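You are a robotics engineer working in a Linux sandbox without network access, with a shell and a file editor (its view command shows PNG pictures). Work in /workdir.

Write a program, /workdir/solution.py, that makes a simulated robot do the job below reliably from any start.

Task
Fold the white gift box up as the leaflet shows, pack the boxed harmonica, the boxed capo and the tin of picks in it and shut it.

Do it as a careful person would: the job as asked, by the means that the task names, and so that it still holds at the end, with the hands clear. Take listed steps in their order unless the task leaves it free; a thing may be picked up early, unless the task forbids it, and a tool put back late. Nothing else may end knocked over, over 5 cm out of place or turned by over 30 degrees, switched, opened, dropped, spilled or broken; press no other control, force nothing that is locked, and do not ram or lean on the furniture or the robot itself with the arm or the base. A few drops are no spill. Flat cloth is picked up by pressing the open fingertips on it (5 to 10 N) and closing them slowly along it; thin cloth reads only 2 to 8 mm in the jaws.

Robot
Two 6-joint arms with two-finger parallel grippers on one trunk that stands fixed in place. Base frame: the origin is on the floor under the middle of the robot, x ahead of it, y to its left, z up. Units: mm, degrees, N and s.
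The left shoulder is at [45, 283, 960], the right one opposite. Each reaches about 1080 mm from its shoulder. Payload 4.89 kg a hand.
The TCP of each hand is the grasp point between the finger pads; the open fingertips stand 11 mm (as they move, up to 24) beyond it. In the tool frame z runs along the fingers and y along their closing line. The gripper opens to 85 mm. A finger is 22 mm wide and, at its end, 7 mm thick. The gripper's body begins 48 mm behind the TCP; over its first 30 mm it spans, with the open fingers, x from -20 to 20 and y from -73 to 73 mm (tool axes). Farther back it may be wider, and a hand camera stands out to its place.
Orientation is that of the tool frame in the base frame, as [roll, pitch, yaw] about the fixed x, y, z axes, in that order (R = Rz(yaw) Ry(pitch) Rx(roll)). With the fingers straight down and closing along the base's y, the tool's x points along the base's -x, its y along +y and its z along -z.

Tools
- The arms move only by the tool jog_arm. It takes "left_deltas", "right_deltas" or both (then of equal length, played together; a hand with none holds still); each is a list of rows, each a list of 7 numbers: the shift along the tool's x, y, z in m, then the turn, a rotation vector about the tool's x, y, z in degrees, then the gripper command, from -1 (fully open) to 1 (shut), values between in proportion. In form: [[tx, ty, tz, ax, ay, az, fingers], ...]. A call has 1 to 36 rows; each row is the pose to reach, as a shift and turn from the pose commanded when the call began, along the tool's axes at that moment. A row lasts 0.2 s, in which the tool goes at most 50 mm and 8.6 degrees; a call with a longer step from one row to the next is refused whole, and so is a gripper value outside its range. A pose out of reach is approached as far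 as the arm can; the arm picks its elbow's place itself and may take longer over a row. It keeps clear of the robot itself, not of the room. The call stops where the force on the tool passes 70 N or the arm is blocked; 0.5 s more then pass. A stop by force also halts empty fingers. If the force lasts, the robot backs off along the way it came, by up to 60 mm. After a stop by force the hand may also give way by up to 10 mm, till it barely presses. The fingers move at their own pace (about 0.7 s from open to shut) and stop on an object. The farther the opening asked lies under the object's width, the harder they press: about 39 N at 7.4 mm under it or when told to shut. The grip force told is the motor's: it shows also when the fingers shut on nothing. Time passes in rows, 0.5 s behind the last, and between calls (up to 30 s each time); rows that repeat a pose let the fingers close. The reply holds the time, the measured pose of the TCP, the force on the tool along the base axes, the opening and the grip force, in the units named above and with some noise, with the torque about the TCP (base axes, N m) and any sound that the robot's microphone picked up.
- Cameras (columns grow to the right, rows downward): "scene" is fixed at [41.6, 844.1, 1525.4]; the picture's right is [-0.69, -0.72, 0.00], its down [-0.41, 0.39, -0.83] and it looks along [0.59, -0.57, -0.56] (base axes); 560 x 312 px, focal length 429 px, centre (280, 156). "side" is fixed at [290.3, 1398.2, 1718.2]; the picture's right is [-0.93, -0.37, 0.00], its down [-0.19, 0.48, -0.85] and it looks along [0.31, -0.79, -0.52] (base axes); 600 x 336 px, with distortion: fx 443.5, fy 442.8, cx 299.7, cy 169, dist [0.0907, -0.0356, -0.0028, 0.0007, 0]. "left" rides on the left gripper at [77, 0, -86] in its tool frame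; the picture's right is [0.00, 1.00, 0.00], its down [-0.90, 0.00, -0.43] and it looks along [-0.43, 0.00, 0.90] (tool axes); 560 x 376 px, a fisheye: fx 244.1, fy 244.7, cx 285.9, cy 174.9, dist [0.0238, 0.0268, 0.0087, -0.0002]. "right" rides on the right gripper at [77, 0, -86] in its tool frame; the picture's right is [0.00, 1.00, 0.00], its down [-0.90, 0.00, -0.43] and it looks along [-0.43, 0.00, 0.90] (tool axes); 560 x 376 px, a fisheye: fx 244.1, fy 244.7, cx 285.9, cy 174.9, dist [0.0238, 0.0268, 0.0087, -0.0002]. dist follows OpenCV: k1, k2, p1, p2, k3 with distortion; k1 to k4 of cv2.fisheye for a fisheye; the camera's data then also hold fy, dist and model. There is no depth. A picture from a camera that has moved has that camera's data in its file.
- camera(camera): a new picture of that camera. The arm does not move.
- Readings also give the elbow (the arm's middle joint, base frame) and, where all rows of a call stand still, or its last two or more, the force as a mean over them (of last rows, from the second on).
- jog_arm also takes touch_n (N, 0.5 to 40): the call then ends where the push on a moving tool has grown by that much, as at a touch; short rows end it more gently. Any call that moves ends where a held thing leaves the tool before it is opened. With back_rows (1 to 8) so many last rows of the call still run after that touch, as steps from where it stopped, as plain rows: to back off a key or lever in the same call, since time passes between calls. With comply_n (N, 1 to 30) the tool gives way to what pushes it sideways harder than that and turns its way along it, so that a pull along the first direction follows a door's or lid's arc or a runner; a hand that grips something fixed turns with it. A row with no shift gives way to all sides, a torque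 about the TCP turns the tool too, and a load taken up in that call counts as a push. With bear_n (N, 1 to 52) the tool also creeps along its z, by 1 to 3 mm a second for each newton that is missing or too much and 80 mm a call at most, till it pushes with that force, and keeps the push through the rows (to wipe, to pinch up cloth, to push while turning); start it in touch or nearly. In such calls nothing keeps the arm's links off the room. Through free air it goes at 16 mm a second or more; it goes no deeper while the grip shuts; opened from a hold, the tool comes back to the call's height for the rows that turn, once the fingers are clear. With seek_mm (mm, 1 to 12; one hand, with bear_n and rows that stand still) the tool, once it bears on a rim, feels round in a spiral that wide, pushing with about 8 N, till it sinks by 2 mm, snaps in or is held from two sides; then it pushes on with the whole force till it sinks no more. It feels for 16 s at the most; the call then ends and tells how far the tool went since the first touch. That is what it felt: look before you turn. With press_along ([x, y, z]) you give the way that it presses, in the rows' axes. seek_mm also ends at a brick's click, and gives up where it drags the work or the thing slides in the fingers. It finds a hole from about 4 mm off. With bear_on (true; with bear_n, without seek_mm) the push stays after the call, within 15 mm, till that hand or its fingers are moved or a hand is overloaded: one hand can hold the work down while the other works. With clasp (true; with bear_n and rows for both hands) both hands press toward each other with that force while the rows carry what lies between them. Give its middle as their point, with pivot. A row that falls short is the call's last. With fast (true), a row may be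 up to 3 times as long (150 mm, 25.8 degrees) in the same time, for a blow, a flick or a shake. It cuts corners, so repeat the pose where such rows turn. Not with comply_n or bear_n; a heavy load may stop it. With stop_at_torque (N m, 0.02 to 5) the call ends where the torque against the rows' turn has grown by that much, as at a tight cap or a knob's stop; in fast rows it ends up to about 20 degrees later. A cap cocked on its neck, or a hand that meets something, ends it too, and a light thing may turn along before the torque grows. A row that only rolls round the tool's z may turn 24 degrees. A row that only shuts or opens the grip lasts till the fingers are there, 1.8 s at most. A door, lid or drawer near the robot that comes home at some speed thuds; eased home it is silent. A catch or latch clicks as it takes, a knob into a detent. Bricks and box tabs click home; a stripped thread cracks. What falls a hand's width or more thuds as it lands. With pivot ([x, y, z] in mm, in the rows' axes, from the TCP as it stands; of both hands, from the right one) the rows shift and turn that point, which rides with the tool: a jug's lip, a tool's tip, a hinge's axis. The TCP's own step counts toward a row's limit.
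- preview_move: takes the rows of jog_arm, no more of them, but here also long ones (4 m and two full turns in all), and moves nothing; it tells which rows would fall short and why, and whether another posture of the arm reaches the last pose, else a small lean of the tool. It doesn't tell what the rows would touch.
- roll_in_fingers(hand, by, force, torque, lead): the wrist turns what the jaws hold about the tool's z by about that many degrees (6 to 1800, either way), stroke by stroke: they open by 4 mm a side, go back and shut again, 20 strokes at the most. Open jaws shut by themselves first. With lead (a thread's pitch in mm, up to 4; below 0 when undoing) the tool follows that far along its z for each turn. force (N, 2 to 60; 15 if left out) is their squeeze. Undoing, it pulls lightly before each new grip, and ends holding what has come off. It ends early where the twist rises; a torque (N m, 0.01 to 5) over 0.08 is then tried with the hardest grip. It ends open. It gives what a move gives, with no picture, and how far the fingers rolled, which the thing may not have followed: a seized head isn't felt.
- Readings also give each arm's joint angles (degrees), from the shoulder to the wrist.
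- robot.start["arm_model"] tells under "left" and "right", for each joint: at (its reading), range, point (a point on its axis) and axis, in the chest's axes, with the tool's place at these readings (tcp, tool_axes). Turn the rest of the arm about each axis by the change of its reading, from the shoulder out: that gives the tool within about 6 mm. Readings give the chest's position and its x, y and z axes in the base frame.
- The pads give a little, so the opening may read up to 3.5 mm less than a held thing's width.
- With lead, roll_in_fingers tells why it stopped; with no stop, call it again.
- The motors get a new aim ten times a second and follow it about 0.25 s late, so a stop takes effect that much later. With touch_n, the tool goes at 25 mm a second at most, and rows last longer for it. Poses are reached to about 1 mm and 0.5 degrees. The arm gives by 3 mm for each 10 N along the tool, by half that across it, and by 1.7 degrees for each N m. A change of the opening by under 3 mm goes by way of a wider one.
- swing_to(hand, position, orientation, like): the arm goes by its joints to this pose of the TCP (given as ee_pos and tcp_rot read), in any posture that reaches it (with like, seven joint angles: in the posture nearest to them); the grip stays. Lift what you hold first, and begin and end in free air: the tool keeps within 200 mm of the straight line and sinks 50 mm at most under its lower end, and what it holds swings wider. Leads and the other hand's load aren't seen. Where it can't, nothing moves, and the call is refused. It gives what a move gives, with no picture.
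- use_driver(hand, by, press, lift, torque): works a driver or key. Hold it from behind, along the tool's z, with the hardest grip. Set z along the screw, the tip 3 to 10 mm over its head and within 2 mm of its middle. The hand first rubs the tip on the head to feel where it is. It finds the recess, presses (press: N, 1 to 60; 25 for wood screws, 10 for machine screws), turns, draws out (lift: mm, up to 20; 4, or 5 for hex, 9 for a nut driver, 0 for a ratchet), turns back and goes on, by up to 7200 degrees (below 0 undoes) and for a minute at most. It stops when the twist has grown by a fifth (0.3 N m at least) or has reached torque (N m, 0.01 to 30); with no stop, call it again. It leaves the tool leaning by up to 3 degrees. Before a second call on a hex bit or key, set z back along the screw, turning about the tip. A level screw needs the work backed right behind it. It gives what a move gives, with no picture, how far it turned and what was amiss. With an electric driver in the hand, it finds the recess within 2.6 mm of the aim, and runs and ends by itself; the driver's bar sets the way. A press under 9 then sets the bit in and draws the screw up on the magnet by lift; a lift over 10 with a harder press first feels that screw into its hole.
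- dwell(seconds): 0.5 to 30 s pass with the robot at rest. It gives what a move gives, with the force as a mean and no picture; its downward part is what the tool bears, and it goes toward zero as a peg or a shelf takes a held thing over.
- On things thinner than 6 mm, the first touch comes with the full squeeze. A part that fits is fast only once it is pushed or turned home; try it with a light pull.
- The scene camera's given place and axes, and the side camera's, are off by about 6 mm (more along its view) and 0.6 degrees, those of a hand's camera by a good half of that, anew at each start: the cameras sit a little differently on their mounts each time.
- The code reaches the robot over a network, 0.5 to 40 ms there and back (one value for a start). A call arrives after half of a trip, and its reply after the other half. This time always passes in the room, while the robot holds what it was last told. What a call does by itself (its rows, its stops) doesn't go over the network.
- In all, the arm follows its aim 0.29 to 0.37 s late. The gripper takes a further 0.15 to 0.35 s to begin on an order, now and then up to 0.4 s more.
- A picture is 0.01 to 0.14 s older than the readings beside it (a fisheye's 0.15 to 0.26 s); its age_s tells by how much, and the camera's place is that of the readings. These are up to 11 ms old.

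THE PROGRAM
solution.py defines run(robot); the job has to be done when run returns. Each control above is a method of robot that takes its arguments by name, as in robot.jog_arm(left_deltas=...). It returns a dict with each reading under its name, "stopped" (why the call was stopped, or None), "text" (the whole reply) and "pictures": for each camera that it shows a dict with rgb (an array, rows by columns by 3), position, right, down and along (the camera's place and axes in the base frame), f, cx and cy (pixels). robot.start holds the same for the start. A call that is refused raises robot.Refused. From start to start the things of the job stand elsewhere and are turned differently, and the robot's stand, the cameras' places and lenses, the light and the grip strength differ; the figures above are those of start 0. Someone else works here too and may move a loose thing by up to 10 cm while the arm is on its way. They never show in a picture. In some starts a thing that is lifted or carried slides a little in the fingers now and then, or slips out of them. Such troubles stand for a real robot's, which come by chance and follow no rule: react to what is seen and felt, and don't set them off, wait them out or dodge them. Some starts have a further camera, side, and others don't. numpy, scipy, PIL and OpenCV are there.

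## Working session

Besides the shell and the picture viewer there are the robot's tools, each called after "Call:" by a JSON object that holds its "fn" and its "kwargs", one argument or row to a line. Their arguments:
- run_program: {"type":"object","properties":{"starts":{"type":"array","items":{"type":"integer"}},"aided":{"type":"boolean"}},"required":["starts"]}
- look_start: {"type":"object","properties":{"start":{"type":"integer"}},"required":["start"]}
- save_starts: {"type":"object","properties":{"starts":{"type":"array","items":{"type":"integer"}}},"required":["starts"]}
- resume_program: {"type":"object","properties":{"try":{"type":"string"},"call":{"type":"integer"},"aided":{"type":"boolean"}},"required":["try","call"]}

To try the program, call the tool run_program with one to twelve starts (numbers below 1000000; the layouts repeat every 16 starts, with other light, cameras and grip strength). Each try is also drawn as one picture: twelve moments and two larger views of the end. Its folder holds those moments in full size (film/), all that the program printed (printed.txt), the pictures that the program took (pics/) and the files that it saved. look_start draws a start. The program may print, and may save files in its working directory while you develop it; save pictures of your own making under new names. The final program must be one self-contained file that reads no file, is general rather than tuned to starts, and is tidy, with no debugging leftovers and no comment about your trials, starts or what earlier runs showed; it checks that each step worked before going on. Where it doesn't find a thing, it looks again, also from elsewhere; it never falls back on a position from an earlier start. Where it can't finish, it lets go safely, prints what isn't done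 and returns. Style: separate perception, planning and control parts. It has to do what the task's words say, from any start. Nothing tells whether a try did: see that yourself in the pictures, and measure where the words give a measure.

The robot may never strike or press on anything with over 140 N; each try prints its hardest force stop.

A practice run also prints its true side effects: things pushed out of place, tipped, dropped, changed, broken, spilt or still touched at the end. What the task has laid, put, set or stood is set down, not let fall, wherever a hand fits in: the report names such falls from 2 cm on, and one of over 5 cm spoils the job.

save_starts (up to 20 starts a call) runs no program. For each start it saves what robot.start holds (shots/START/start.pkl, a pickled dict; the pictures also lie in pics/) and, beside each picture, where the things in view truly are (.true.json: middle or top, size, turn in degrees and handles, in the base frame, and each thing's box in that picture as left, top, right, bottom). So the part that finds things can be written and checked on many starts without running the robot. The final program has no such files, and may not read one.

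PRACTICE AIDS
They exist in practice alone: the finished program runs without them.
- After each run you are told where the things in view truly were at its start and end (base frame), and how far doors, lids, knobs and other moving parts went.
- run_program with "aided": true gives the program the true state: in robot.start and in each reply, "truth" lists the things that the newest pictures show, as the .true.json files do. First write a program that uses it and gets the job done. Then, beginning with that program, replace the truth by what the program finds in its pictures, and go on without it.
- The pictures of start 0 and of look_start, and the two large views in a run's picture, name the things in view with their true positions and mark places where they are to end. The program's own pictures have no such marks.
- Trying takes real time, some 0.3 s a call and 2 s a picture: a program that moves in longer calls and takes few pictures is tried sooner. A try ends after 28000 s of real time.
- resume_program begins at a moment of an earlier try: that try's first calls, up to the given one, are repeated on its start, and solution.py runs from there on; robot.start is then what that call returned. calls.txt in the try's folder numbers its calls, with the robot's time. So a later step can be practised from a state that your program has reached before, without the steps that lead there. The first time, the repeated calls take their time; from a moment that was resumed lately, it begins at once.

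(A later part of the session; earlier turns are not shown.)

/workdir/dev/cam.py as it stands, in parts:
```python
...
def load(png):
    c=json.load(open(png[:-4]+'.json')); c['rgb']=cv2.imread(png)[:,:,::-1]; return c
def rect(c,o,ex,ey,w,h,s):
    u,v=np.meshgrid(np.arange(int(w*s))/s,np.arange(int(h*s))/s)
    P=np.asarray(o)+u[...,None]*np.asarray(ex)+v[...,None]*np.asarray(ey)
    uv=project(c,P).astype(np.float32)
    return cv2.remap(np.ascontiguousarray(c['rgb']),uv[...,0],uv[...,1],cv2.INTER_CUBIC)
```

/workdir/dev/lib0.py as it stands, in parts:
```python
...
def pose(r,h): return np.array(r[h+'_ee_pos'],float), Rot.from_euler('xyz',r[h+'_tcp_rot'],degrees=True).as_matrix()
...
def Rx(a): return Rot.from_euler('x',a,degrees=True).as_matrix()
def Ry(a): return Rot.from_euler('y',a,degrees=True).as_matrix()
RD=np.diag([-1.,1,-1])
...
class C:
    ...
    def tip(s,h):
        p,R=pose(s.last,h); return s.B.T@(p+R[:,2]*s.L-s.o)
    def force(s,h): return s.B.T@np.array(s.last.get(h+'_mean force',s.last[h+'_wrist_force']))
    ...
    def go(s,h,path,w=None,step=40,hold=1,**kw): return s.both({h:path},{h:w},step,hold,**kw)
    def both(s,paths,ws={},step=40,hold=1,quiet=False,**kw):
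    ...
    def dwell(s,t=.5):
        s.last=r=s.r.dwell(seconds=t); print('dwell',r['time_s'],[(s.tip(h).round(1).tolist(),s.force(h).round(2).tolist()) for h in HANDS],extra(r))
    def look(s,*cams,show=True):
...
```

```bash
cd /workdir; dev/p
```

```text
/workdir/runs/004_start3/
<class 'list'>
3.0 right want [-150 -150  150] tip [-151.8 -150.6  149.1] F [-0.  -0.2 -0.1] w 0.0 []
4.5 right want [-150 -150  150] tip [-151.8 -150.7  149. ] F [ 0.2  0.1 -0.2] w 0.0 []
5.9 right want [-150 -150  150] tip [-151.8 -150.6  149.1] F [-0.   0.2 -0.2] w 0.0 []
7.3 right want [-150 -150  150] tip [-151.8 -150.6  149. ] F [ 0.1  0.3 -0.1] w 0.0 []
8.8 right want [-150.  -150.   149.5] tip [-150.9 -151.   149.1] F [-0.   0.1 -0.1] w 0.0 []
10.2 right want [-150. -150.  149.] tip [-151.  -151.   148.2] F [ 0.1 -0.2  0. ] w 0.0 []
11.6 right want [-150.  -150.   148.5] tip [-151.  -151.   148.3] F [ 0.1 -0.1 -0.1] w 0.0 []
13.1 right want [-150. -150.  148.] tip [-151.  -151.   148.3] F [-0.  -0.1 -0.1] w 0.0 []
13.9 right want [-140 -150  148] tip [-139.9 -149.7  148.5] F [0.2 0.4 0.1] w 0.0 []
14.7 right want [-130 -150  148] tip [-129.7 -150.   147.6] F [0.  0.4 0.5] w 0.0 []
15.5 right want [-120 -150  148] tip [-120.8 -150.1  147.8] F [0.2 0.5 0.5] w 0.0 []
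16.4 right want [-110 -150  148] tip [-110.3 -149.6  147.9] F [0.3 0.4 0. ] w 0.0 []
19.4 left want [20 60 15] tip [20.  60.3 15.1] F [-0.1 -0.3  0.1] w 0.0 []
20.9 left want [20 60  0] tip [20.2 60.4  4.2] F [-0.2  0.5  1.2] w 0.0 ["stopped in row 4 (left hand): the force on the tool changed by as much as was asked; the commanded pose now lies on the row's line, as far along as th"]
22.4 left want [20.2 60.4  4.2] tip [21.2 58.7  3.1] F [-2.   4.8 12.1] w 0.0 []
24.4 right want [-152  -40   12] tip [-152.4  -40.3   12.9] F [-0.4  0.5 -0.2] w 0.0 []
25.9 right want [-152  -40   -5] tip [-153.2  -40.3   -0.2] F [0.1 0.8 0.5] w 0.0 ["stopped in row 4 (right hand): the force on the tool changed by as much as was asked; the commanded pose now lies on the row's line, as far along as t"]
26.9 right want [-152.   -40.     0.5] tip [-151.3  -39.9    0.5] F [-0.5 -0.4 -0.1] w 0.0 []
28.1 right want [-140.   -40.     0.5] tip [-149.1  -39.3    0.5] F [-0.7 -0.1 -0.2] w 0.0 ["stopped in row 3 (right hand): the force on the tool changed by as much as was asked; the commanded pose now lies on the row's line, as far along as t"]
dwell 29.1 [([21.4, 57.9, 3.3], [-1.58, 4.31, 13.36]), ([-149.2, -39.3, 0.5], [-0.11, 0.0, -0.05])] []
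30.2 right want [-148.4  -40.     0.5] tip [-148.   -40.8    0.6] F [-0.4  1.4  0.1] w 0.0 []
31.4 right want [-148.2  -40.     3. ] tip [-148.4  -40.6    2.3] F [-0.1 -0.  -0.1] w 0.0 []
   truth {} [([756.0, -104.0, 741.0], 2.0, 0)]
32.9 right want [-147.7  -40.     7. ] tip [-147.1  -41.1    6. ] F [ 0.  -0.1  0.1] w 0.0 []
   truth {} [([756.0, -104.0, 741.0], 2.0, 0)]
34.3 right want [-146.2  -40.    12. ] tip [-146.1  -41.7   11.6] F [ 0.  -0.3  0. ] w 0.0 []
   truth {} [([756.0, -104.0, 741.0], 2.0, 0)]
35.8 right want [-143.2  -40.    16. ] tip [-143.4  -40.9   16.2] F [-0.1 -0.2  0.1] w 0.0 []
   truth {} [([756.0, -104.0, 741.0], 2.0, 0)]
37.6 right want [-130  -40   16] tip [-129.9  -41.3   16.1] F [0.4 0.3 0. ] w 0.0 []
   truth {} [([756.0, -104.0, 741.0], 2.0, 0)]
39.3 right want [-120  -40   22] tip [-119.8  -41.2   22. ] F [-0.  0. -0.] w 0.0 []
   truth {} [([756.0, -104.0, 741.0], 2.0, 0)]
40.9 right want [-110  -40   28] tip [-110.5  -41.4   28.2] F [ 0.2 -0.3 -0.1] w 0.0 []
   truth {} [([756.0, -104.0, 741.0], 2.0, 0)]
42.6 right want [-100  -40   32] tip [-99.4 -40.2  31.7] F [ 0.1 -0.1 -0. ] w 0.0 []
   truth {} [([756.0, -104.0, 741.0], 2.0, 0)]
44.0 right want [-95 -40  35] tip [-94.7 -41.2  34.2] F [ 0.  -0.1 -0.4] w 0.0 []
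   truth {} [([756.0, -104.0, 741.0], 2.0, 0)]
45.5 right want [-150  -40   35] tip [-150.1  -41.7   35.3] F [-0.4  0.1  0.8] w 0.0 []
   truth {} [([756.0, -104.0, 741.0], 2.0, 0)]
dwell 49.0 [([21.6, 57.7, 3.2], [-0.38, 2.11, 14.82]), ([-150.1, -41.6, 35.1], [-0.11, 0.06, 0.04])] []
   truth {} [([756.0, -104.0, 741.0], 2.0, 0)]
dwell 69.6 [([21.4, 57.3, 3.3], [-0.29, 1.96, 14.76]), ([-150.1, -41.6, 35.1], [0.04, 0.02, 0.05])] []
   truth {} [([756.0, -104.0, 741.0], 2.0, 0)]
```

```bash
cd /workdir; sed -n 14,22p runs/004_start3/calls.txt; cat > dev/e1.py <<'E'
def run(robot):
    c=C(robot,(756,-104.5,740),1.65)
    R=RD
    c.go('right',[((-149,-40,1.5),R)],hold=2)
    for x in (-146,-144.5,-143,-142,-141,-140):
        c.go('right',[((x,-40,1.5),R)],hold=3)
        if c.force('right')[0]<-2.5: break
    for dz,dx in ((4,0.2),(8,.7),(12,2),(16,4)):
        c.go('right',[((x+dx,-40,dz),R)],step=3,hold=3); c.look('scene')
    for xx,zz in((-130,16),(-120,22),(-110,28),(-100,32),(-95,35)):
        c.go('right',[((xx,-40,zz),R)],step=6,hold=3); c.look('scene')
    c.go('right',[((-150,-40,35),R)],step=20); c.look('scene'); c.dwell(3); c.look('scene'); c.dwell(20); c.look('scene')
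E
cat dev/lib0.py dev/e1.py > solution.py
```

```text
14 20.9 s jog_arm
15 22.4 s jog_arm
16 24.4 s jog_arm
17 25.9 s jog_arm
18 26.9 s jog_arm
19 28.1 s jog_arm
20 29.1 s dwell
21 30.2 s jog_arm
22 31.4 s jog_arm
```

Call:
{"fn": "resume_program", "kwargs": {
  "try": "runs/004_start3",
  "call": 18,
  "aided": true
}}

```text
start 3: the program ran to its end; ended at 72 s after 28 calls; force stops 0; side effects: fan box is still touched; picture: runs/005_start3/film.png
truly, at the start (base frame, mm): white gift box middle [755.0, -102.0, 741.0], turned 2.0 degrees; boxed harmonica middle [786.0, 318.0, 750.0], turned -90.0 degrees; white gift box inside top [755.0, -100.0, 743.0], turned 2.0 degrees; boxed capo middle [643.0, -340.0, 749.0], turned 12.0 degrees; tin of picks middle [680.0, 300.0, 748.0], turned 13.0 degrees; white gift box lid flap middle [746.0, 223.0, 741.0], turned to -0.0 degrees (shut 90.0, open 0.0); white gift box lid middle [749.0, 119.0, 741.0], turned to 0.0 degrees (shut 90.0, open 0.0); white gift box left lid wing middle [651.0, 120.0, 741.0], turned to 0.0 degrees (shut 90.0, open 0.0); white gift box left front ear middle [650.0, -217.0, 741.0], turned to -0.0 degrees (shut 90.0, open 0.0); white gift box right lid wing middle [846.0, 125.0, 741.0], turned to 0.0 degrees (shut 90.0, open 0.0); white gift box wall top middle [759.0, -245.0, 741.0], turned to -0.0 degrees (shut 90.0, open 0.0); white gift box inner wall middle [760.0, -274.0, 741.0], turned to -0.0 degrees (shut 90.0, open 0.0); white gift box front wall middle [758.0, -215.0, 741.0], turned to -0.0 degrees (shut 90.0, open 0.0); white gift box left side middle [647.0, -105.0, 741.0], turned to -0.0 degrees (shut 90.0, open 0.0); white gift box back wall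 middle [752.0, 11.0, 741.0], turned to -0.0 degrees (shut 90.0, open 0.0); white gift box left back ear middle [644.0, 8.0, 741.0], turned to 0.0 degrees (shut 90.0, open 0.0)
truly, at the end (base frame, mm): white gift box middle [757.0, -105.0, 741.0], turned 2.0 degrees; boxed harmonica middle [786.0, 318.0, 750.0], turned -90.0 degrees; white gift box inside top [757.0, -103.0, 743.0], turned 2.0 degrees; boxed capo middle [643.0, -340.0, 749.0], turned 12.0 degrees; tin of picks middle [680.0, 300.0, 748.0], turned 13.0 degrees; white gift box back wall middle [753.0, 8.0, 741.0], turned to 0.1 degrees (shut 90.0, open 0.0); white gift box left side middle [649.0, -109.0, 742.0], turned to 0.2 degrees (shut 90.0, open 0.0); white gift box right back ear middle [861.0, 12.0, 742.0], turned to 0.1 degrees (shut 90.0, open 0.0); white gift box left front ear middle [653.0, -221.0, 742.0], turned to -0.0 degrees (shut 90.0, open 0.0); white gift box right side middle [865.0, -101.0, 742.0], turned to 0.1 degrees (shut 90.0, open 0.0); white gift box left back ear middle [645.0, 4.0, 742.0], turned to 0.1 degrees (shut 90.0, open 0.0); white gift box lid middle [749.0, 116.0, 742.0], turned to -0.1 degrees (shut 90.0, open 0.0); white gift box right lid wing middle [846.0, 123.0, 742.0], turned to 0.0 degrees (shut 90.0, open 0.0); white gift box front wall middle [761.0, -218.0, 742.0], turned to -0.0 degrees (shut 90.0, open 0.0); white gift box wall top middle [762.0, -248.0, 742.0], turned to -0.0 degrees (shut 90.0, open 0.0); white gift box left lid wing middle [651.0, 116.0, 742.0], turned to -0.0 degrees (shut 90.0, open 0.0)
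truly, parts that move: white gift box lid flap turns from 90 (shut) to 0 (open) degrees: -0 at the start, -0 to -0 on the way, -0 at the end; white gift box lid turns from 90 (shut) to 0 (open) degrees: 0 at the start, -0.1 to 0 on the way, -0.1 at the end; white gift box left lid wing turns from 90 (shut) to 0 (open) degrees: 0 at the start, 0 to 0 on the way, -0 at the end; white gift box left front ear turns from 90 (shut) to 0 (open) degrees: -0 at the start, -0 to -0 on the way, -0 at the end; white gift box right lid wing turns from 90 (shut) to 0 (open) degrees: 0 at the start, 0 to 0 on the way, 0 at the end; white gift box wall top turns from 90 (shut) to 0 (open) degrees: -0 at the start, -0 to -0 on the way, -0 at the end; white gift box inner wall turns from 90 (shut) to 0 (open) degrees: -0 at the start, -0 to -0 on the way, -0 at the end; white gift box front wall turns from 90 (shut) to 0 (open) degrees: -0 at the start, -0 to -0 on the way, -0 at the end
28.2 right want [-149.   -40.     1.5] tip [-149.   -39.6    0.9] F [ 0.1 -0.2  0.3] w 0.0 []
29.6 right want [-146.   -40.     1.5] tip [-146.2  -39.6    1.2] F [0.2 0.2 0.4] w 0.0 []
31.0 right want [-144.5  -40.     1.5] tip [-145.1  -40.3    1.3] F [-2.3  0.2  0.2] w 0.0 []
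32.5 right want [-143.   -40.     1.5] tip [-144.9  -40.5    1.3] F [-6.2 -0.8  3.1] w 0.0 []
33.9 right want [-142.8  -40.     4. ] tip [-144.5  -40.7    2.9] F [-4.7 -1.  -0.7] w 0.0 []
   truth {'left side': 1.6} [([757.0, -104.0, 741.0], 2.0, 0)]
35.5 right want [-142.3  -40.     8. ] tip [-143.7  -41.1    6.8] F [-4.1 -1.  -1.5] w 0.0 []
   truth {'left side': 5.8} [([757.0, -105.0, 741.0], 2.0, 0)]
37.2 right want [-141  -40   12] tip [-140.9  -40.8   12.1] F [-0.4 -0.1  0.1] w 0.0 []
   truth {} [([757.0, -105.0, 741.0], 2.0, 0)]
38.8 right want [-139  -40   16] tip [-138.9  -40.2   16.6] F [ 0.1 -0.1 -0.1] w 0.0 []
   truth {} [([757.0, -105.0, 741.0], 2.0, 0)]
40.5 right want [-130  -40   16] tip [-130.3  -40.6   16.2] F [0.1 0.  0.1] w 0.0 []
   truth {} [([757.0, -105.0, 741.0], 2.0, 0)]
42.1 right want [-120  -40   22] tip [-120.3  -39.8   21.8] F [-0.1  0.3  0.1] w 0.0 []
   truth {} [([757.0, -105.0, 741.0], 2.0, 0)]
43.8 right want [-110  -40   28] tip [-110.3  -40.7   27.7] F [0.1 0.  0. ] w 0.0 []
   truth {} [([757.0, -105.0, 741.0], 2.0, 0)]
45.5 right want [-100  -40   32] tip [-100.2  -40.2   31.6] F [ 0.2 -0.3 -0.2] w 0.0 []
   truth {} [([757.0, -105.0, 741.0], 2.0, 0)]
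46.9 right want [-95 -40  35] tip [-95.8 -40.3  34.9] F [0.1 0.2 0.2] w 0.0 []
   truth {} [([757.0, -105.0, 741.0], 2.0, 0)]
48.4 right want [-150  -40   35] tip [-149.2  -40.8   35.1] F [-1.  -0.4 -0.5] w 0.0 []
   truth {} [([757.0, -105.0, 741.0], 2.0, 0)]
dwell 51.9 [([21.0, 59.7, 3.0], [1.04, 1.05, 14.37]), ([-149.4, -40.8, 35.5], [-0.05, 0.0, -0.07])] []
   truth {} [([757.0, -105.0, 741.0], 2.0, 0)]
dwell 72.4 [([21.0, 59.6, 3.0], [1.04, 0.89, 14.49]), ([-149.4, -40.8, 35.5], [-0.03, -0.03, 0.0])] []
   truth {} [([757.0, -105.0, 741.0], 2.0, 0)]
```

```bash
cd /workdir; cat > dev/e1.py <<'E'
def run(robot):
    c=C(robot,(755,-102,740),1.65)
    RL=Rx(-15)@RD
    c.both({'left':[((30,30,100),RL),((30,30,10),RL)],'right':[((-152,-100,150),RD),((-152,0,60),RD)]},{'left':0,'right':0})
    c.go('left',[((30,30,0),RL)],touch_n=3,step=5,hold=0)
    c.go('left',[(c.tip('left'),RL)],bear_n=25,bear_on=True,hold=3,press_along=list(RL.T@[0,0,-1.]))
    R=RD; y=20
    c.go('right',[((-150,y,12),R)])
    c.go('right',[((-150,y,-5),R)],touch_n=3,step=5,hold=0)
    z=c.tip('right')[2]+.3
    for x in (-146,-143,-141.5,-140.5,-139.5,-138.5,-137.5):
        c.go('right',[((x,y,z),R)],hold=3)
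        if c.force('right')[0]<-10: break
    for th in (4,8,12,16,22,30,40):
        t=np.radians(th)
        c.go('right',[((x+52*(1-np.cos(t)),y,z+52*np.sin(t)),R)],step=3,hold=3); c.look('scene')
    c.go('right',[((-150,y,z+52*np.sin(t)),R)],step=20); c.look('scene'); c.dwell(3); c.look('scene'); c.dwell(20); c.look('scene')
E
cat dev/lib0.py dev/e1.py > solution.py
```

```text
(no output)
```

Call:
{"fn": "run_program", "kwargs": {
  "starts": [3],
  "aided": true
}}

```text
start 3: the program ran to its end; ended at 56 s after 31 calls; force stops 0; side effects: fan box is still touched; picture: runs/006_start3/film.png
truly, at the start (base frame, mm): white gift box middle [755.0, -102.0, 741.0], turned 2.0 degrees; boxed harmonica middle [786.0, 318.0, 750.0], turned -90.0 degrees; white gift box inside top [755.0, -100.0, 743.0], turned 2.0 degrees; boxed capo middle [643.0, -340.0, 749.0], turned 12.0 degrees; tin of picks middle [680.0, 300.0, 748.0], turned 13.0 degrees; white gift box lid flap middle [746.0, 223.0, 741.0], turned to -0.0 degrees (shut 90.0, open 0.0); white gift box lid middle [749.0, 119.0, 741.0], turned to 0.0 degrees (shut 90.0, open 0.0); white gift box left lid wing middle [651.0, 120.0, 741.0], turned to 0.0 degrees (shut 90.0, open 0.0); white gift box left front ear middle [650.0, -217.0, 741.0], turned to -0.0 degrees (shut 90.0, open 0.0); white gift box right lid wing middle [846.0, 125.0, 741.0], turned to 0.0 degrees (shut 90.0, open 0.0); white gift box wall top middle [759.0, -245.0, 741.0], turned to -0.0 degrees (shut 90.0, open 0.0); white gift box inner wall middle [760.0, -274.0, 741.0], turned to -0.0 degrees (shut 90.0, open 0.0); white gift box front wall middle [758.0, -215.0, 741.0], turned to -0.0 degrees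 (shut 90.0, open 0.0); white gift box left side middle [647.0, -105.0, 741.0], turned to -0.0 degrees (shut 90.0, open 0.0); white gift box back wall middle [752.0, 11.0, 741.0], turned to -0.0 degrees (shut 90.0, open 0.0); white gift box left back ear middle [644.0, 8.0, 741.0], turned to 0.0 degrees (shut 90.0, open 0.0)
truly, at the end (base frame, mm): white gift box middle [759.0, -102.0, 741.0], turned 1.0 degrees; boxed harmonica middle [786.0, 318.0, 750.0], turned -90.0 degrees; white gift box inside top [759.0, -101.0, 743.0], turned 1.0 degrees; boxed capo middle [643.0, -340.0, 749.0], turned 12.0 degrees; tin of picks middle [680.0, 300.0, 748.0], turned 13.0 degrees; white gift box left side middle [651.0, -105.0, 748.0], turned to 14.3 degrees (shut 90.0, open 0.0); white gift box back wall middle [756.0, 11.0, 741.0], turned to 0.1 degrees (shut 90.0, open 0.0); white gift box right side middle [867.0, -100.0, 742.0], turned to 0.1 degrees (shut 90.0, open 0.0); white gift box right back ear middle [864.0, 13.0, 742.0], turned to 0.1 degrees (shut 90.0, open 0.0); white gift box left back ear middle [649.0, 7.0, 748.0], turned to 0.1 degrees (shut 90.0, open 0.0); white gift box left front ear middle [654.0, -218.0, 748.0], turned to -0.0 degrees (shut 90.0, open 0.0); white gift box front wall middle [762.0, -216.0, 741.0], turned to -0.0 degrees (shut 90.0, open 0.0); white gift box right front ear middle [869.0, -212.0, 742.0], turned to -0.0 degrees (shut 90.0, open 0.0); white gift box wall top middle [762.0, -246.0, 742.0], turned to -0.0 degrees (shut 90.0, open 0.0); white gift box lid middle [753.0, 119.0, 742.0], turned to -0.1 degrees (shut 90.0, open 0.0); white gift box right lid wing middle [851.0, 125.0, 742.0], turned to 0.0 degrees (shut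 90.0, open 0.0)
truly, parts that move: white gift box lid flap turns from 90 (shut) to 0 (open) degrees: -0 at the start, -0 to -0 on the way, -0 at the end; white gift box lid turns from 90 (shut) to 0 (open) degrees: 0 at the start, -0.1 to 0 on the way, -0.1 at the end; white gift box left lid wing turns from 90 (shut) to 0 (open) degrees: 0 at the start, 0 to 0 on the way, 0 at the end; white gift box left front ear turns from 90 (shut) to 0 (open) degrees: -0 at the start, -0 to -0 on the way, -0 at the end; white gift box right lid wing turns from 90 (shut) to 0 (open) degrees: 0 at the start, 0 to 0 on the way, 0 at the end; white gift box wall top turns from 90 (shut) to 0 (open) degrees: -0 at the start, -0 to -0 on the way, -0 at the end; white gift box inner wall turns from 90 (shut) to 0 (open) degrees: -0 at the start, -0 to -0 on the way, -0 at the end; white gift box front wall turns from 90 (shut) to 0 (open) degrees: -0 at the start, -0 to -0 on the way, -0 at the end
20   12] tip [-151.2   19.3   10.6] F [-0.2 -0.3  0.2] w 0.0 []
9.6 right want [-150   20   -5] tip [-151.7   20.5    0. ] F [-1.5  1.3  2.2] w 0.0 ["stopped in row 4 (right hand): the force on the tool changed by as much as was asked; the commanded pose now lies on the row's line, as far along as t"]
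11.1 right want [-146.    20.     0.3] tip [-146.5   19.8   -0.2] F [-0.  -0.5  1.3] w 0.0 []
12.5 right want [-143.    20.     0.3] tip [-145.    19.7   -0.2] F [-3.1 -0.3  2.2] w 0.0 []
13.9 right want [-141.5   20.     0.3] tip [-144.7   19.7   -0.2] F [-5.4 -0.3  0.9] w 0.0 []
15.4 right want [-140.5   20.     0.3] tip [-143.8   19.4   -0.2] F [-7.9 -1.4  1.8] w 0.0 []
16.8 right want [-139.5   20.     0.3] tip [-1.431e+02  1.990e+01 -1.000e-01] F [-9.2 -1.6  1.7] w 0.0 []
18.2 right want [-138.5   20.     0.3] tip [-1.428e+02  2.000e+01 -1.000e-01] F [-10.1  -1.6   2.1] w 0.0 []
19.8 right want [-138.4   20.     3.9] tip [-141.8   19.9    1.7] F [-10.3  -0.9  -0.6] w 0.0 []
   truth {'left side': 2.0} [([758.0, -102.0, 741.0], 1.0, 0)]
21.5 right want [-138.    20.     7.5] tip [-141.5   19.8    5.1] F [-8.7 -1.6 -1.4] w 0.0 []
   truth {'left side': 5.7} [([758.0, -102.0, 741.0], 1.0, 0)]
23.2 right want [-137.4   20.    11.1] tip [-141.1   20.1    8.4] F [-8.5 -1.4 -2. ] w 0.0 []
   truth {'left side': 9.1} [([758.0, -102.0, 741.0], 1.0, 0)]
24.8 right want [-136.5   20.    14.6] tip [-140.3   20.    11.9] F [-10.4  -1.   -1.8] w 0.0 []
   truth {'left side': 13.1} [([759.0, -102.0, 741.0], 1.0, 0)]
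26.5 right want [-134.7   20.    19.8] tip [-138.9   20.2   17.2] F [-10.1  -0.5  -1.6] w 0.0 []
   truth {'left side': 18.2} [([759.0, -102.0, 741.0], 1.0, 0)]
28.3 right want [-131.5   20.    26.3] tip [-135.    20.3   25.8] F [-10.5  -0.9   0.5] w 0.0 []
   truth {'left side': 28.1} [([759.0, -102.0, 741.0], 1.0, 0)]
30.4 right want [-126.3   20.    33.7] tip [-129.9   20.1   33.5] F [-9.6 -0.6  2.3] w 0.0 []
   truth {'left side': 38.0} [([759.0, -102.0, 741.0], 1.0, 0)]
31.6 right want [-150.    20.    33.7] tip [-149.2   20.4   34.1] F [-0.  -0.6  0.4] w 0.0 []
   truth {'left side': 14.3} [([759.0, -102.0, 741.0], 1.0, 0)]
dwell 35.2 [([33.1, 30.0, 2.6], [2.53, 0.93, 24.97]), ([-149.1, 20.4, 34.0], [-0.08, -0.05, -0.11])] []
   truth {'left side': 14.3} [([759.0, -102.0, 741.0], 1.0, 0)]
dwell 55.7 [([32.9, 29.9, 2.6], [2.43, 0.79, 24.99]), ([-149.1, 20.4, 34.0], [0.03, -0.0, 0.03])] []
   truth {'left side': 14.3} [([759.0, -102.0, 741.0], 1.0, 0)]
```

```bash
cd /workdir; sed -n 24,31p runs/006_start3/calls.txt; cat > dev/e1.py <<'E'
np.set_printoptions(suppress=True)
def run(robot):
    c=C(robot,(759,-102.3,740),1.2)
    R=RD; y=0
    def P(th,r=44):
        t=np.radians(th)
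        if th<=90: return (-81.5-52*np.cos(t)-1.4*np.sin(t)-11,y,max(1,1.4+52*np.sin(t)-12))
        return (-81.5-r*np.cos(t)-1.4*np.sin(t)-11,y,1.4+r*np.sin(t)-1.4*np.cos(t))
    c.go('right',[((-150,y,4),R)])
    last=15
    for top in (60,90,110,130,150,90):
        seq=[a for a in range(last,top,10)]+[top]
        c.go('right',[(P(a),R) for a in seq],hold=3); T=c.look('scene')
        back=[a for a in range(top,top-70,-10) if a>0]
        c.go('right',[(P(a),R) for a in back],hold=3); T=c.look('scene')
        last=back[-1]
        if top==150: break
    for top in (120,130,140,150,160):
        c.go('right',[(P(a),R) for a in list(range(last,top,10))+[top]],hold=3); T=c.look('scene'); last=top
    c.go('right',[(P(a),R) for a in range(160,70,-10)],hold=3); T=c.look('scene')
E
cat dev/lib0.py dev/e1.py > solution.py
```

```text
24 30.4 s jog_arm
25 30.4 s camera
26 31.6 s jog_arm
27 31.6 s camera
28 35.2 s dwell
29 35.2 s camera
30 55.7 s dwell
31 55.7 s camera
```

Call:
{"fn": "resume_program", "kwargs": {
  "try": "runs/006_start3",
  "call": 27,
  "aided": true
}}

```text
start 3: the program ran to its end; ended at 72 s after 33 calls; force stops 0; side effects: fan box is still touched; picture: runs/007_start3/film.png
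truly, at the start (base frame, mm): white gift box middle [755.0, -102.0, 741.0], turned 2.0 degrees; boxed harmonica middle [786.0, 318.0, 750.0], turned -90.0 degrees; white gift box inside top [755.0, -100.0, 743.0], turned 2.0 degrees; boxed capo middle [643.0, -340.0, 749.0], turned 12.0 degrees; tin of picks middle [680.0, 300.0, 748.0], turned 13.0 degrees; white gift box lid flap middle [746.0, 223.0, 741.0], turned to -0.0 degrees (shut 90.0, open 0.0); white gift box lid middle [749.0, 119.0, 741.0], turned to 0.0 degrees (shut 90.0, open 0.0); white gift box left lid wing middle [651.0, 120.0, 741.0], turned to 0.0 degrees (shut 90.0, open 0.0); white gift box left front ear middle [650.0, -217.0, 741.0], turned to -0.0 degrees (shut 90.0, open 0.0); white gift box right lid wing middle [846.0, 125.0, 741.0], turned to 0.0 degrees (shut 90.0, open 0.0); white gift box wall top middle [759.0, -245.0, 741.0], turned to -0.0 degrees (shut 90.0, open 0.0); white gift box inner wall middle [760.0, -274.0, 741.0], turned to -0.0 degrees (shut 90.0, open 0.0); white gift box front wall middle [758.0, -215.0, 741.0], turned to -0.0 degrees (shut 90.0, open 0.0); white gift box left side middle [647.0, -105.0, 741.0], turned to -0.0 degrees (shut 90.0, open 0.0); white gift box back wall middle [752.0, 11.0, 741.0], turned to -0.0 degrees (shut 90.0, open 0.0); white gift box left back ear middle [644.0, 8.0, 741.0], turned to 0.0 degrees (shut 90.0, open 0.0)
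truly, at the end (base frame, mm): white gift box middle [760.0, -102.0, 741.0], turned 1.0 degrees; boxed harmonica middle [786.0, 318.0, 750.0], turned -90.0 degrees; white gift box inside top [760.0, -100.0, 743.0], turned 1.0 degrees; boxed capo middle [643.0, -340.0, 749.0], turned 12.0 degrees; tin of picks middle [680.0, 300.0, 748.0], turned 13.0 degrees; white gift box left side middle [676.0, -104.0, 768.0], turned to 83.2 degrees (shut 90.0, open 0.0); white gift box back wall middle [757.0, 11.0, 741.0], turned to 0.2 degrees (shut 90.0, open 0.0); white gift box right side middle [868.0, -99.0, 742.0], turned to 0.1 degrees (shut 90.0, open 0.0); white gift box right back ear middle [865.0, 13.0, 742.0], turned to 0.2 degrees (shut 90.0, open 0.0); white gift box left front ear middle [672.0, -216.0, 767.0], turned to -12.3 degrees (shut 90.0, open 0.0); white gift box left back ear middle [667.0, 8.0, 767.0], turned to -12.3 degrees (shut 90.0, open 0.0); white gift box front wall middle [763.0, -215.0, 742.0], turned to 0.0 degrees (shut 90.0, open 0.0); white gift box right front ear middle [871.0, -212.0, 742.0], turned to -0.0 degrees (shut 90.0, open 0.0); white gift box wall top middle [764.0, -245.0, 742.0], turned to -0.0 degrees (shut 90.0, open 0.0); white gift box lid middle [755.0, 119.0, 742.0], turned to -0.2 degrees (shut 90.0, open 0.0); white gift box right lid wing middle [852.0, 125.0, 742.0], turned to 0.0 degrees (shut 90.0, open 0.0)
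truly, parts that move: white gift box lid flap turns from 90 (shut) to 0 (open) degrees: -0 at the start, -0 to -0 on the way, -0 at the end; white gift box lid turns from 90 (shut) to 0 (open) degrees: 0 at the start, -0.2 to 0 on the way, -0.2 at the end; white gift box left lid wing turns from 90 (shut) to 0 (open) degrees: 0 at the start, 0 to 0 on the way, 0 at the end; white gift box left front ear turns from 90 (shut) to 0 (open) degrees: -0 at the start, -30.3 to -0 on the way, -12.3 at the end; white gift box right lid wing turns from 90 (shut) to 0 (open) degrees: 0 at the start, 0 to 0 on the way, 0 at the end; white gift box wall top turns from 90 (shut) to 0 (open) degrees: -0 at the start, -0 to -0 on the way, -0 at the end; white gift box inner wall turns from 90 (shut) to 0 (open) degrees: -0 at the start, -0 to -0 on the way, -0 at the end; white gift box front wall turns from 90 (shut) to 0 (open) degrees: -0 at the start, -0 to -0 on the way, 0 at the end
.  -0.1  0.7] w 0.0 []
   truth {'left side': 88.5} [([759.0, -102.0, 741.0], 1.0, 0)]
43.3 right want [-138.2    0.    15.4] tip [-138.9   -0.4   14.9] F [ 0.   0.1 -0.2] w 0.0 []
   truth {'left side': 44.5} [([759.0, -102.0, 741.0], 1.0, 0)]
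46.4 right want [-78.8   0.   43.2] tip [-81.   -0.2  42.5] F [-7.5  1.   0.8] w 0.0 []
   truth {'left side': 107.6} [([759.0, -102.0, 741.0], 1.0, 0)]
49.0 right want [-127.     0.    29.2] tip [-127.1   -2.    28.5] F [ 0.   0.2 -0. ] w 0.0 []
   truth {'left side': 55.0} [([759.0, -102.0, 741.0], 1.0, 0)]
52.1 right want [-65.3   0.   36. ] tip [-69.8   1.5  41.4] F [-26.6   1.9  13.8] w 0.0 []
   truth {'left side': 120.8} [([759.0, -102.0, 741.0], 1.0, 0)]
54.7 right want [-111.6    0.    38.3] tip [-111.6   -1.6   37.9] F [-0.4 -0.   0.2] w 0.0 []
   truth {'left side': 70.3} [([759.0, -102.0, 741.0], 1.0, 0)]
57.8 right want [-55.1   0.   24.6] tip [-60.9   0.1  27.2] F [-29.6  -1.3  10. ] w 0.0 []
   truth {'left side': 140.8, 'left front ear': -12.5, 'left back ear': -12.5} [([760.0, -102.0, 741.0], 1.0, 0)]
60.5 right want [-93.9   0.   41.4] tip [-95.   -0.5  41. ] F [-0.6 -0.2  0.1] w 0.0 []
   truth {'left side': 87.8, 'left front ear': -0.8, 'left back ear': -0.8} [([760.0, -102.0, 741.0], 1.0, 0)]
62.5 right want [-71.7   0.   40.2] tip [-74.7   0.8  42.6] F [-15.8   0.7   8.8] w 0.0 []
   truth {'left side': 113.8, 'left back ear': -0.8, 'left front ear': -0.8} [([760.0, -102.0, 741.0], 1.0, 0)]
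64.2 right want [-65.3   0.   36. ] tip [-69.3   2.   40.8] F [-24.2   0.6  13.9] w 0.0 []
   truth {'left side': 120.8, 'left back ear': -0.8, 'left front ear': -0.8} [([760.0, -102.0, 741.0], 1.0, 0)]
65.8 right want [-59.7   0.   30.8] tip [-64.8  -0.3  30.1] F [-20.6  -0.9   3.7] w 0.0 []
   truth {'left side': 134.5, 'left front ear': -0.8, 'left back ear': -0.8} [([760.0, -102.0, 741.0], 1.0, 0)]
67.5 right want [-55.1   0.   24.6] tip [-61.2  -0.3  26.7] F [-27.1  -3.9  10.9] w 0.0 []
   truth {'left side': 140.8, 'left front ear': -12.5, 'left back ear': -12.5} [([760.0, -102.0, 741.0], 1.0, 0)]
69.1 right want [-51.6   0.   17.8] tip [-58.4  -0.2  22.6] F [-32.8  -4.1  17.6] w 0.0 []
   truth {'left side': 147.8, 'left front ear': -30.3, 'left back ear': -30.3} [([760.0, -102.0, 741.0], 1.0, 0)]
72.2 right want [-102.9    0.    40.6] tip [-103.8   -0.4   39.4] F [-0.4  0.2 -0.1] w 0.0 []
   truth {'left side': 83.2, 'left front ear': -12.3, 'left back ear': -12.3} [([760.0, -102.0, 741.0], 1.0, 0)]
```

```bash
cd /workdir; dev/p | head -12; cat > dev/m.py <<'E'
#!/usr/bin/env python3
# montage: m.py run pattern cols [scale] [last n] [crop x0 y0 x1 y1]
import sys,glob,cv2,numpy as np,os
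run=sys.argv[1]
d=sorted(glob.glob('/workdir/runs/*'),key=lambda s:int(os.path.basename(s).split('_')[0]))[-1] if run=='-' else glob.glob('/workdir/runs/%03d_*'%int(run))[0]
fs=[]
for p in sys.argv[2].split(','): fs+=glob.glob(d+'/'+(p if '/' in p else 'pics/'+p)+'.png')
fs=sorted(set(fs))
cols=int(sys.argv[3]); sc=float(sys.argv[4]) if len(sys.argv)>4 else 1
if len(sys.argv)>5:
    a=sys.argv[5].split(':'); fs=fs[slice(*[int(x) if x else None for x in a])]
ims=[]
for f in fs:
    im=cv2.imread(f)
    if len(sys.argv)>6:
        x0,y0,x1,y1=map(int,sys.argv[6:10]); im=im[y0:y1,x0:x1]
    im=cv2.resize(im,None,fx=sc,fy=sc,interpolation=cv2.INTER_CUBIC if sc>1 else cv2.INTER_AREA)
    cv2.putText(im,os.path.basename(f)[:-4],(3,14),0,0.5,(0,255,0),1); ims.append(im)
h=max(i.shape[0] for i in ims); w=max(i.shape[1] for i in ims)
ims=[cv2.copyMakeBorder(i,0,h-i.shape[0],0,w-i.shape[1],0) for i in ims]
while len(ims)%cols: ims.append(ims[0]*0)
cv2.imwrite('/workdir/v/a.png',np.vstack([np.hstack(ims[i:i+cols]) for i in range(0,len(ims),cols)]))
print(d,len(fs))
E
chmod +x dev/m.py; dev/m.py - '*scene' 3 1.5 -9: 100 0 400 240
```

```text
/workdir/runs/007_start3/
32.7 right want [-150    0    4] tip [-150.3   -0.2    3.2] F [ 0.3 -0.3  0.3] w 0.0 []
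35.1 right want [-119.7    0.    34.4] tip [-122.8   -1.6   34.2] F [-5.4 -1.2  1.8] w 0.0 []
   truth {'left side': 56.6} [([759.0, -102.0, 741.0], 1.0, 0)]
37.6 right want [-144.    0.    1.] tip [-145.1   -1.1    0.7] F [ 0.2 -0.1  0.2] w 0.0 []
   truth {'left side': 26.8} [([759.0, -102.0, 741.0], 1.0, 0)]
40.6 right want [-93.9   0.   41.4] tip [-95.6  -0.2  41.3] F [-3.  -0.1  0.7] w 0.0 []
   truth {'left side': 88.5} [([759.0, -102.0, 741.0], 1.0, 0)]
43.3 right want [-138.2    0.    15.4] tip [-138.9   -0.4   14.9] F [ 0.   0.1 -0.2] w 0.0 []
   truth {'left side': 44.5} [([759.0, -102.0, 741.0], 1.0, 0)]
46.4 right want [-78.8   0.   43.2] tip [-81.   -0.2  42.5] F [-7.5  1.   0.8] w 0.0 []
   truth {'left side': 107.6} [([759.0, -102.0, 741.0], 1.0, 0)]
/workdir/runs/007_start3 9
```

View /workdir/v/a.png

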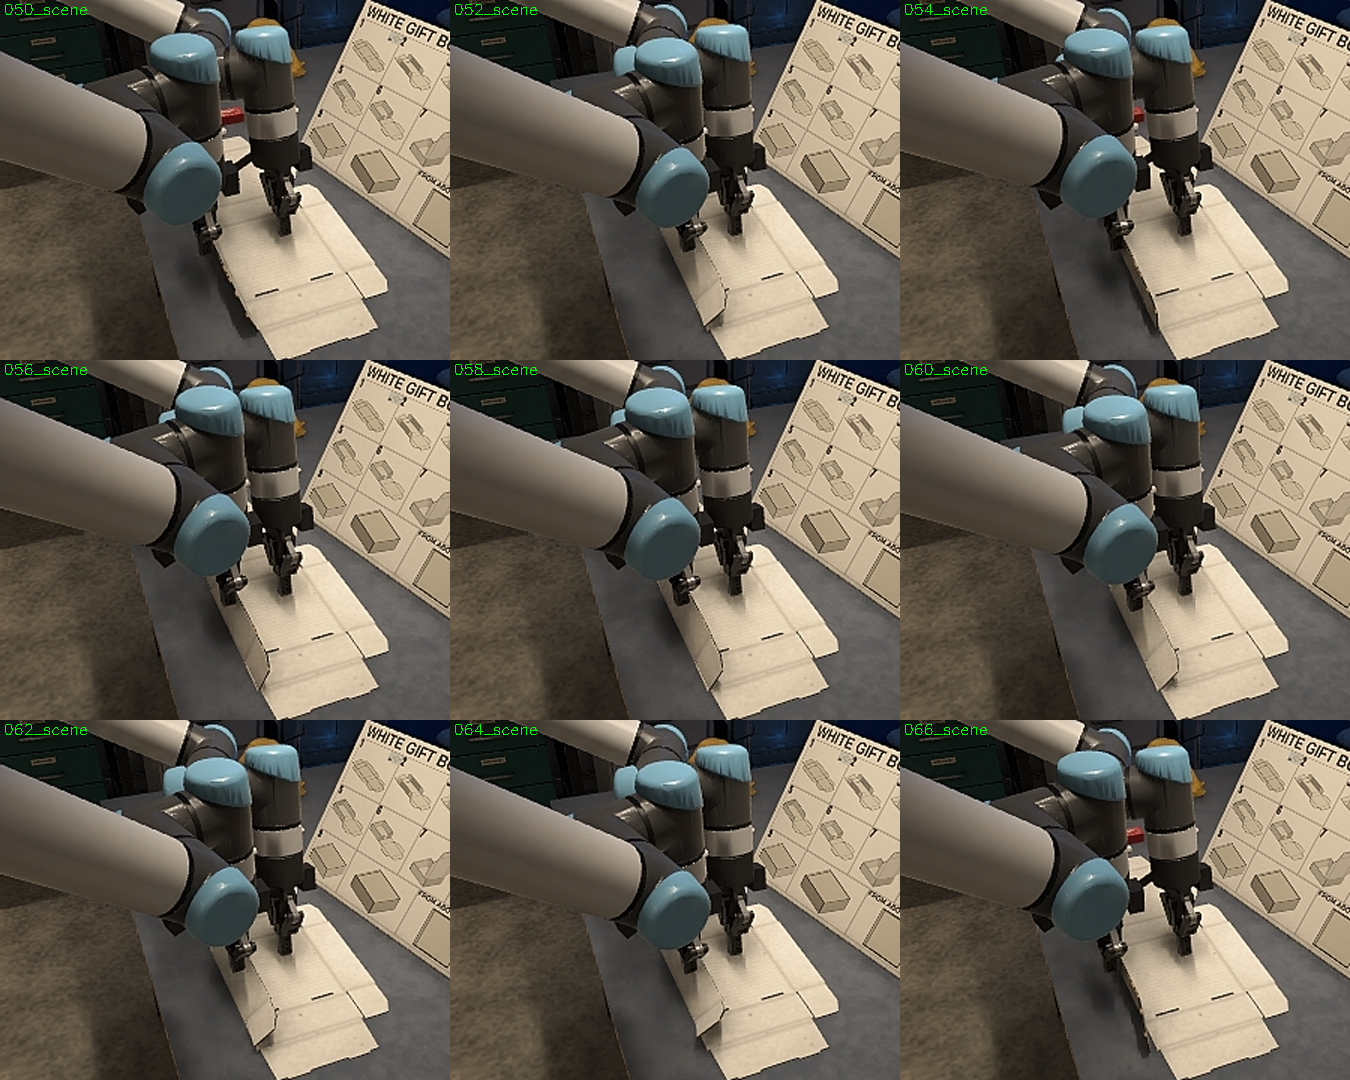

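```bash
cd /workdir
cat > dev/e1.py <<'E'
np.set_printoptions(suppress=True)
def run(robot):
    c=C(robot,(755,-102,740),0)
    R1=np.c_[[0,0,1],[1,0,0],[0,1,0]].astype(float)
    R2=np.c_[[-1,0,0],[0,0,1],[0,1,0]].astype(float)
    c.go('left',[((0,200,330),RD)],w=85)
    c.go('right',[((0,-100,250),RD),((0,120,130),R2)],w=0)
    RL=Ry(25.5)@RD
    c.go('left',[((28,30,290),RL)],w=85)
    c.look('left'); pickle.dump(c.last,open('a0.pkl','wb'))
    c.go('right',[((0,120,130),R1)],w=0)
    for i,w in enumerate((0,30,60,85)):
        c.go('right',[((0,120,130),R1)],w=w,hold=6)
        c.look('left'); pickle.dump(c.last,open('a%d.pkl'%(i+1),'wb'))
    c.look('scene','side')
E
cat dev/lib0.py dev/e1.py > solution.py
```

```text
(no output)
```

Call:
{"fn": "run_program", "kwargs": {
  "starts": [3]
}}

```text
start 3: the program ran to its end; ended at 15 s after 15 calls; force stops 0; side effects: none; picture: runs/008_start3/film.png
truly, at the start (base frame, mm): white gift box middle [755.0, -102.0, 741.0], turned 2.0 degrees; boxed harmonica middle [786.0, 318.0, 750.0], turned -90.0 degrees; white gift box inside top [755.0, -100.0, 743.0], turned 2.0 degrees; boxed capo middle [643.0, -340.0, 749.0], turned 12.0 degrees; tin of picks middle [680.0, 300.0, 748.0], turned 13.0 degrees; white gift box lid flap middle [746.0, 223.0, 741.0], turned to -0.0 degrees (shut 90.0, open 0.0); white gift box lid middle [749.0, 119.0, 741.0], turned to 0.0 degrees (shut 90.0, open 0.0); white gift box left lid wing middle [651.0, 120.0, 741.0], turned to 0.0 degrees (shut 90.0, open 0.0); white gift box left front ear middle [650.0, -217.0, 741.0], turned to -0.0 degrees (shut 90.0, open 0.0); white gift box right lid wing middle [846.0, 125.0, 741.0], turned to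 0.0 degrees (shut 90.0, open 0.0); white gift box wall top middle [759.0, -245.0, 741.0], turned to -0.0 degrees (shut 90.0, open 0.0); white gift box inner wall middle [760.0, -274.0, 741.0], turned to -0.0 degrees (shut 90.0, open 0.0); white gift box front wall middle [758.0, -215.0, 741.0], turned to -0.0 degrees (shut 90.0, open 0.0); white gift box left side middle [647.0, -105.0, 741.0], turned to -0.0 degrees (shut 90.0, open 0.0); white gift box back wall middle [752.0, 11.0, 741.0], turned to -0.0 degrees (shut 90.0, open 0.0); white gift box left back ear middle [644.0, 8.0, 741.0], turned to 0.0 degrees (shut 90.0, open 0.0)
truly, at the end (base frame, mm): white gift box middle [755.0, -102.0, 741.0], turned 2.0 degrees; boxed harmonica middle [786.0, 318.0, 750.0], turned -90.0 degrees; white gift box inside top [755.0, -100.0, 743.0], turned 2.0 degrees; boxed capo middle [641.0, -339.0, 749.0], turned 11.0 degrees; tin of picks middle [680.0, 300.0, 748.0], turned 13.0 degrees; white gift box back wall middle [752.0, 11.0, 741.0], turned to -0.0 degrees (shut 90.0, open 0.0); white gift box right back ear middle [860.0, 14.0, 741.0], turned to 0.0 degrees (shut 90.0, open 0.0); white gift box left back ear middle [644.0, 8.0, 741.0], turned to 0.0 degrees (shut 90.0, open 0.0); white gift box lid middle [749.0, 119.0, 741.0], turned to 0.0 degrees (shut 90.0, open 0.0); white gift box right side middle [863.0, -99.0, 741.0], turned to -0.0 degrees (shut 90.0, open 0.0); white gift box left side middle [647.0, -105.0, 741.0], turned to -0.0 degrees (shut 90.0, open 0.0); white gift box right lid wing middle [846.0, 125.0, 741.0], turned to 0.0 degrees (shut 90.0, open 0.0); white gift box left lid wing middle [651.0, 120.0, 741.0], turned to 0.0 degrees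 (shut 90.0, open 0.0); white gift box front wall middle [758.0, -215.0, 741.0], turned to -0.0 degrees (shut 90.0, open 0.0); white gift box lid flap middle [746.0, 223.0, 741.0], turned to -0.0 degrees (shut 90.0, open 0.0); white gift box right front ear middle [866.0, -211.0, 741.0], turned to -0.0 degrees (shut 90.0, open 0.0)
truly, parts that move: white gift box lid flap turns from 90 (shut) to 0 (open) degrees: -0 at the start, -0 to -0 on the way, -0 at the end; white gift box lid turns from 90 (shut) to 0 (open) degrees: 0 at the start, 0 to 0 on the way, 0 at the end; white gift box left lid wing turns from 90 (shut) to 0 (open) degrees: 0 at the start, 0 to 0 on the way, 0 at the end; white gift box left front ear turns from 90 (shut) to 0 (open) degrees: -0 at the start, -0 to -0 on the way, -0 at the end; white gift box right lid wing turns from 90 (shut) to 0 (open) degrees: 0 at the start, 0 to 0 on the way, 0 at the end; white gift box wall top turns from 90 (shut) to 0 (open) degrees: -0 at the start, -0 to -0 on the way, -0 at the end; white gift box inner wall turns from 90 (shut) to 0 (open) degrees: -0 at the start, -0 to -0 on the way, -0 at the end; white gift box front wall turns from 90 (shut) to 0 (open) degrees: -0 at the start, -0 to -0 on the way, -0 at the end
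1.8 left want [  0 200 330] tip [ -1.2 199.8 328.9] F [-0.3  0.3  0.1] w 85.1 []
5.9 right want [  0 120 130] tip [  2.3 119.1 133.7] F [-0.3  0.4 -0.1] w 0.0 ["right hand out of reach, approached as far as the arm can: row 15 (row 15: the arm can't take that pose from this posture; short by 5.0 mm and 2.0 deg", 'the right forearm leant on something, up to 20 N', 'stops so far: 1', 'stopped in row 16 (right hand): the arm was blocked; the commanded pose is now the measured one']
7.1 left want [ 28  30 290] tip [  8.  138.5 313.2] F [ 0.  -0.6  1. ] w 85.1 ['left hand out of reach, approached as far as the arm can: row 2 (row 2: joint 3 at its end (1 is at the shoulder); short by 7.0 mm and 1.0 degrees)', 'stops so far: 1']
   truth {} []
9.9 right want [  0 120 130] tip [  2.  119.9 152. ] F [-0.3  0.8  0. ] w 0.0 ['the right forearm leant on something, up to 63 N', 'hardest press of base, trunk or arm so far: 54 N', 'stops so far: 2', 'stopped in row 7 (right hand): the arm was blocked (forearm on something outside); the commanded pose is now the measured one']
11.1 right want [  0 120 130] tip [  1.2 121.  151.9] F [-0.1  0.1 -0.9] w 0.0 ['the right forearm leant on something, up to 43 N', 'hardest press of base, trunk or arm so far: 54 N', 'stops so far: 3', 'stopped in row 4 (right hand): the arm was blocked (forearm on something outside); the commanded pose is now the measured one']
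   truth {} []
12.2 right want [  0 120 130] tip [  1.3 120.2 149.9] F [-0.2 -0.4  0.2] w 30.1 ['the right forearm leant on something, up to 59 N', 'hardest press of base, trunk or arm so far: 54 N', 'stops so far: 4', 'stopped in row 3 (right hand): the arm was blocked (forearm on something outside); the commanded pose is now the measured one']
   truth {} []
14.1 right want [  0 120 130] tip [  2.3 119.8 163.4] F [ 1.4  0.1 -0.2] w 60.1 ['the right forearm leant on something, up to 59 N', 'hardest press of base, trunk or arm so far: 54 N', 'stops so far: 5', 'stopped in row 3 (right hand): the arm was blocked (forearm on something outside); the commanded pose is now the measured one']
   truth {} []
15.1 right want [  0 120 130] tip [  1.1 120.3 154.4] F [-0.2  0.1  0. ] w 84.8 ['the right forearm leant on something, up to 23 N', 'hardest press of base, trunk or arm so far: 54 N', 'stops so far: 6', 'stopped in row 3 (right hand): the arm was blocked; the commanded pose is now the measured one']
   truth {} []
   truth {} []
```

```bash
cd /workdir; python3 - <<'E'
import sys; sys.path.insert(0,'/workdir/dev')
from cam import *; from lib0 import *
import glob
d=sorted(glob.glob('runs/*'))[-1]
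import os; print(os.listdir(d))
fs=sorted(glob.glob(d+'/pics/0*_left.png'))[1:]
out=[]
for i,f in enumerate(fs):
    if i==2: continue
    r=pickle.load(open(glob.glob(d+'/**/a%d.pkl'%i,recursive=True)[0],'rb')); p,R=pose(r,'right'); c=load(f)
    e=R[:,0] if i==0 else R[:,1]
    S=2.5
    im=rect(c,p-e*120-R[:,2]*200,R[:,2],e,240,240,S).copy()
    im=(255*(im/255.)**.5).astype(np.uint8)
    for k in range(-200,41,20):
        cv2.line(im,(int((k+200)*S),0),(int((k+200)*S),600),(255,0,0),1); cv2.putText(im,str(k),(int((k+200)*S),12),0,.4,(255,255,0))
    for k in range(-120,121,20):
        cv2.line(im,(0,int((k+120)*S)),(600,int((k+120)*S)),(255,0,0),1); cv2.putText(im,str(k),(0,int((k+120)*S)),0,.4,(255,255,0))
    out.append(im); print(r['right_gripper_width'])
cv2.imwrite('v/a.png',np.vstack([np.hstack(out[:2]),np.hstack(out[2:])])[:,:,::-1])
E
```

```text
['film', 'calls.txt', 'solution.py', 'a2.pkl', 'a3.pkl', 'a4.pkl', 'a1.pkl', 'printed.txt', 'a0.pkl', 'pics', 'film.png']
0.0
0.0
60.1
84.8
```

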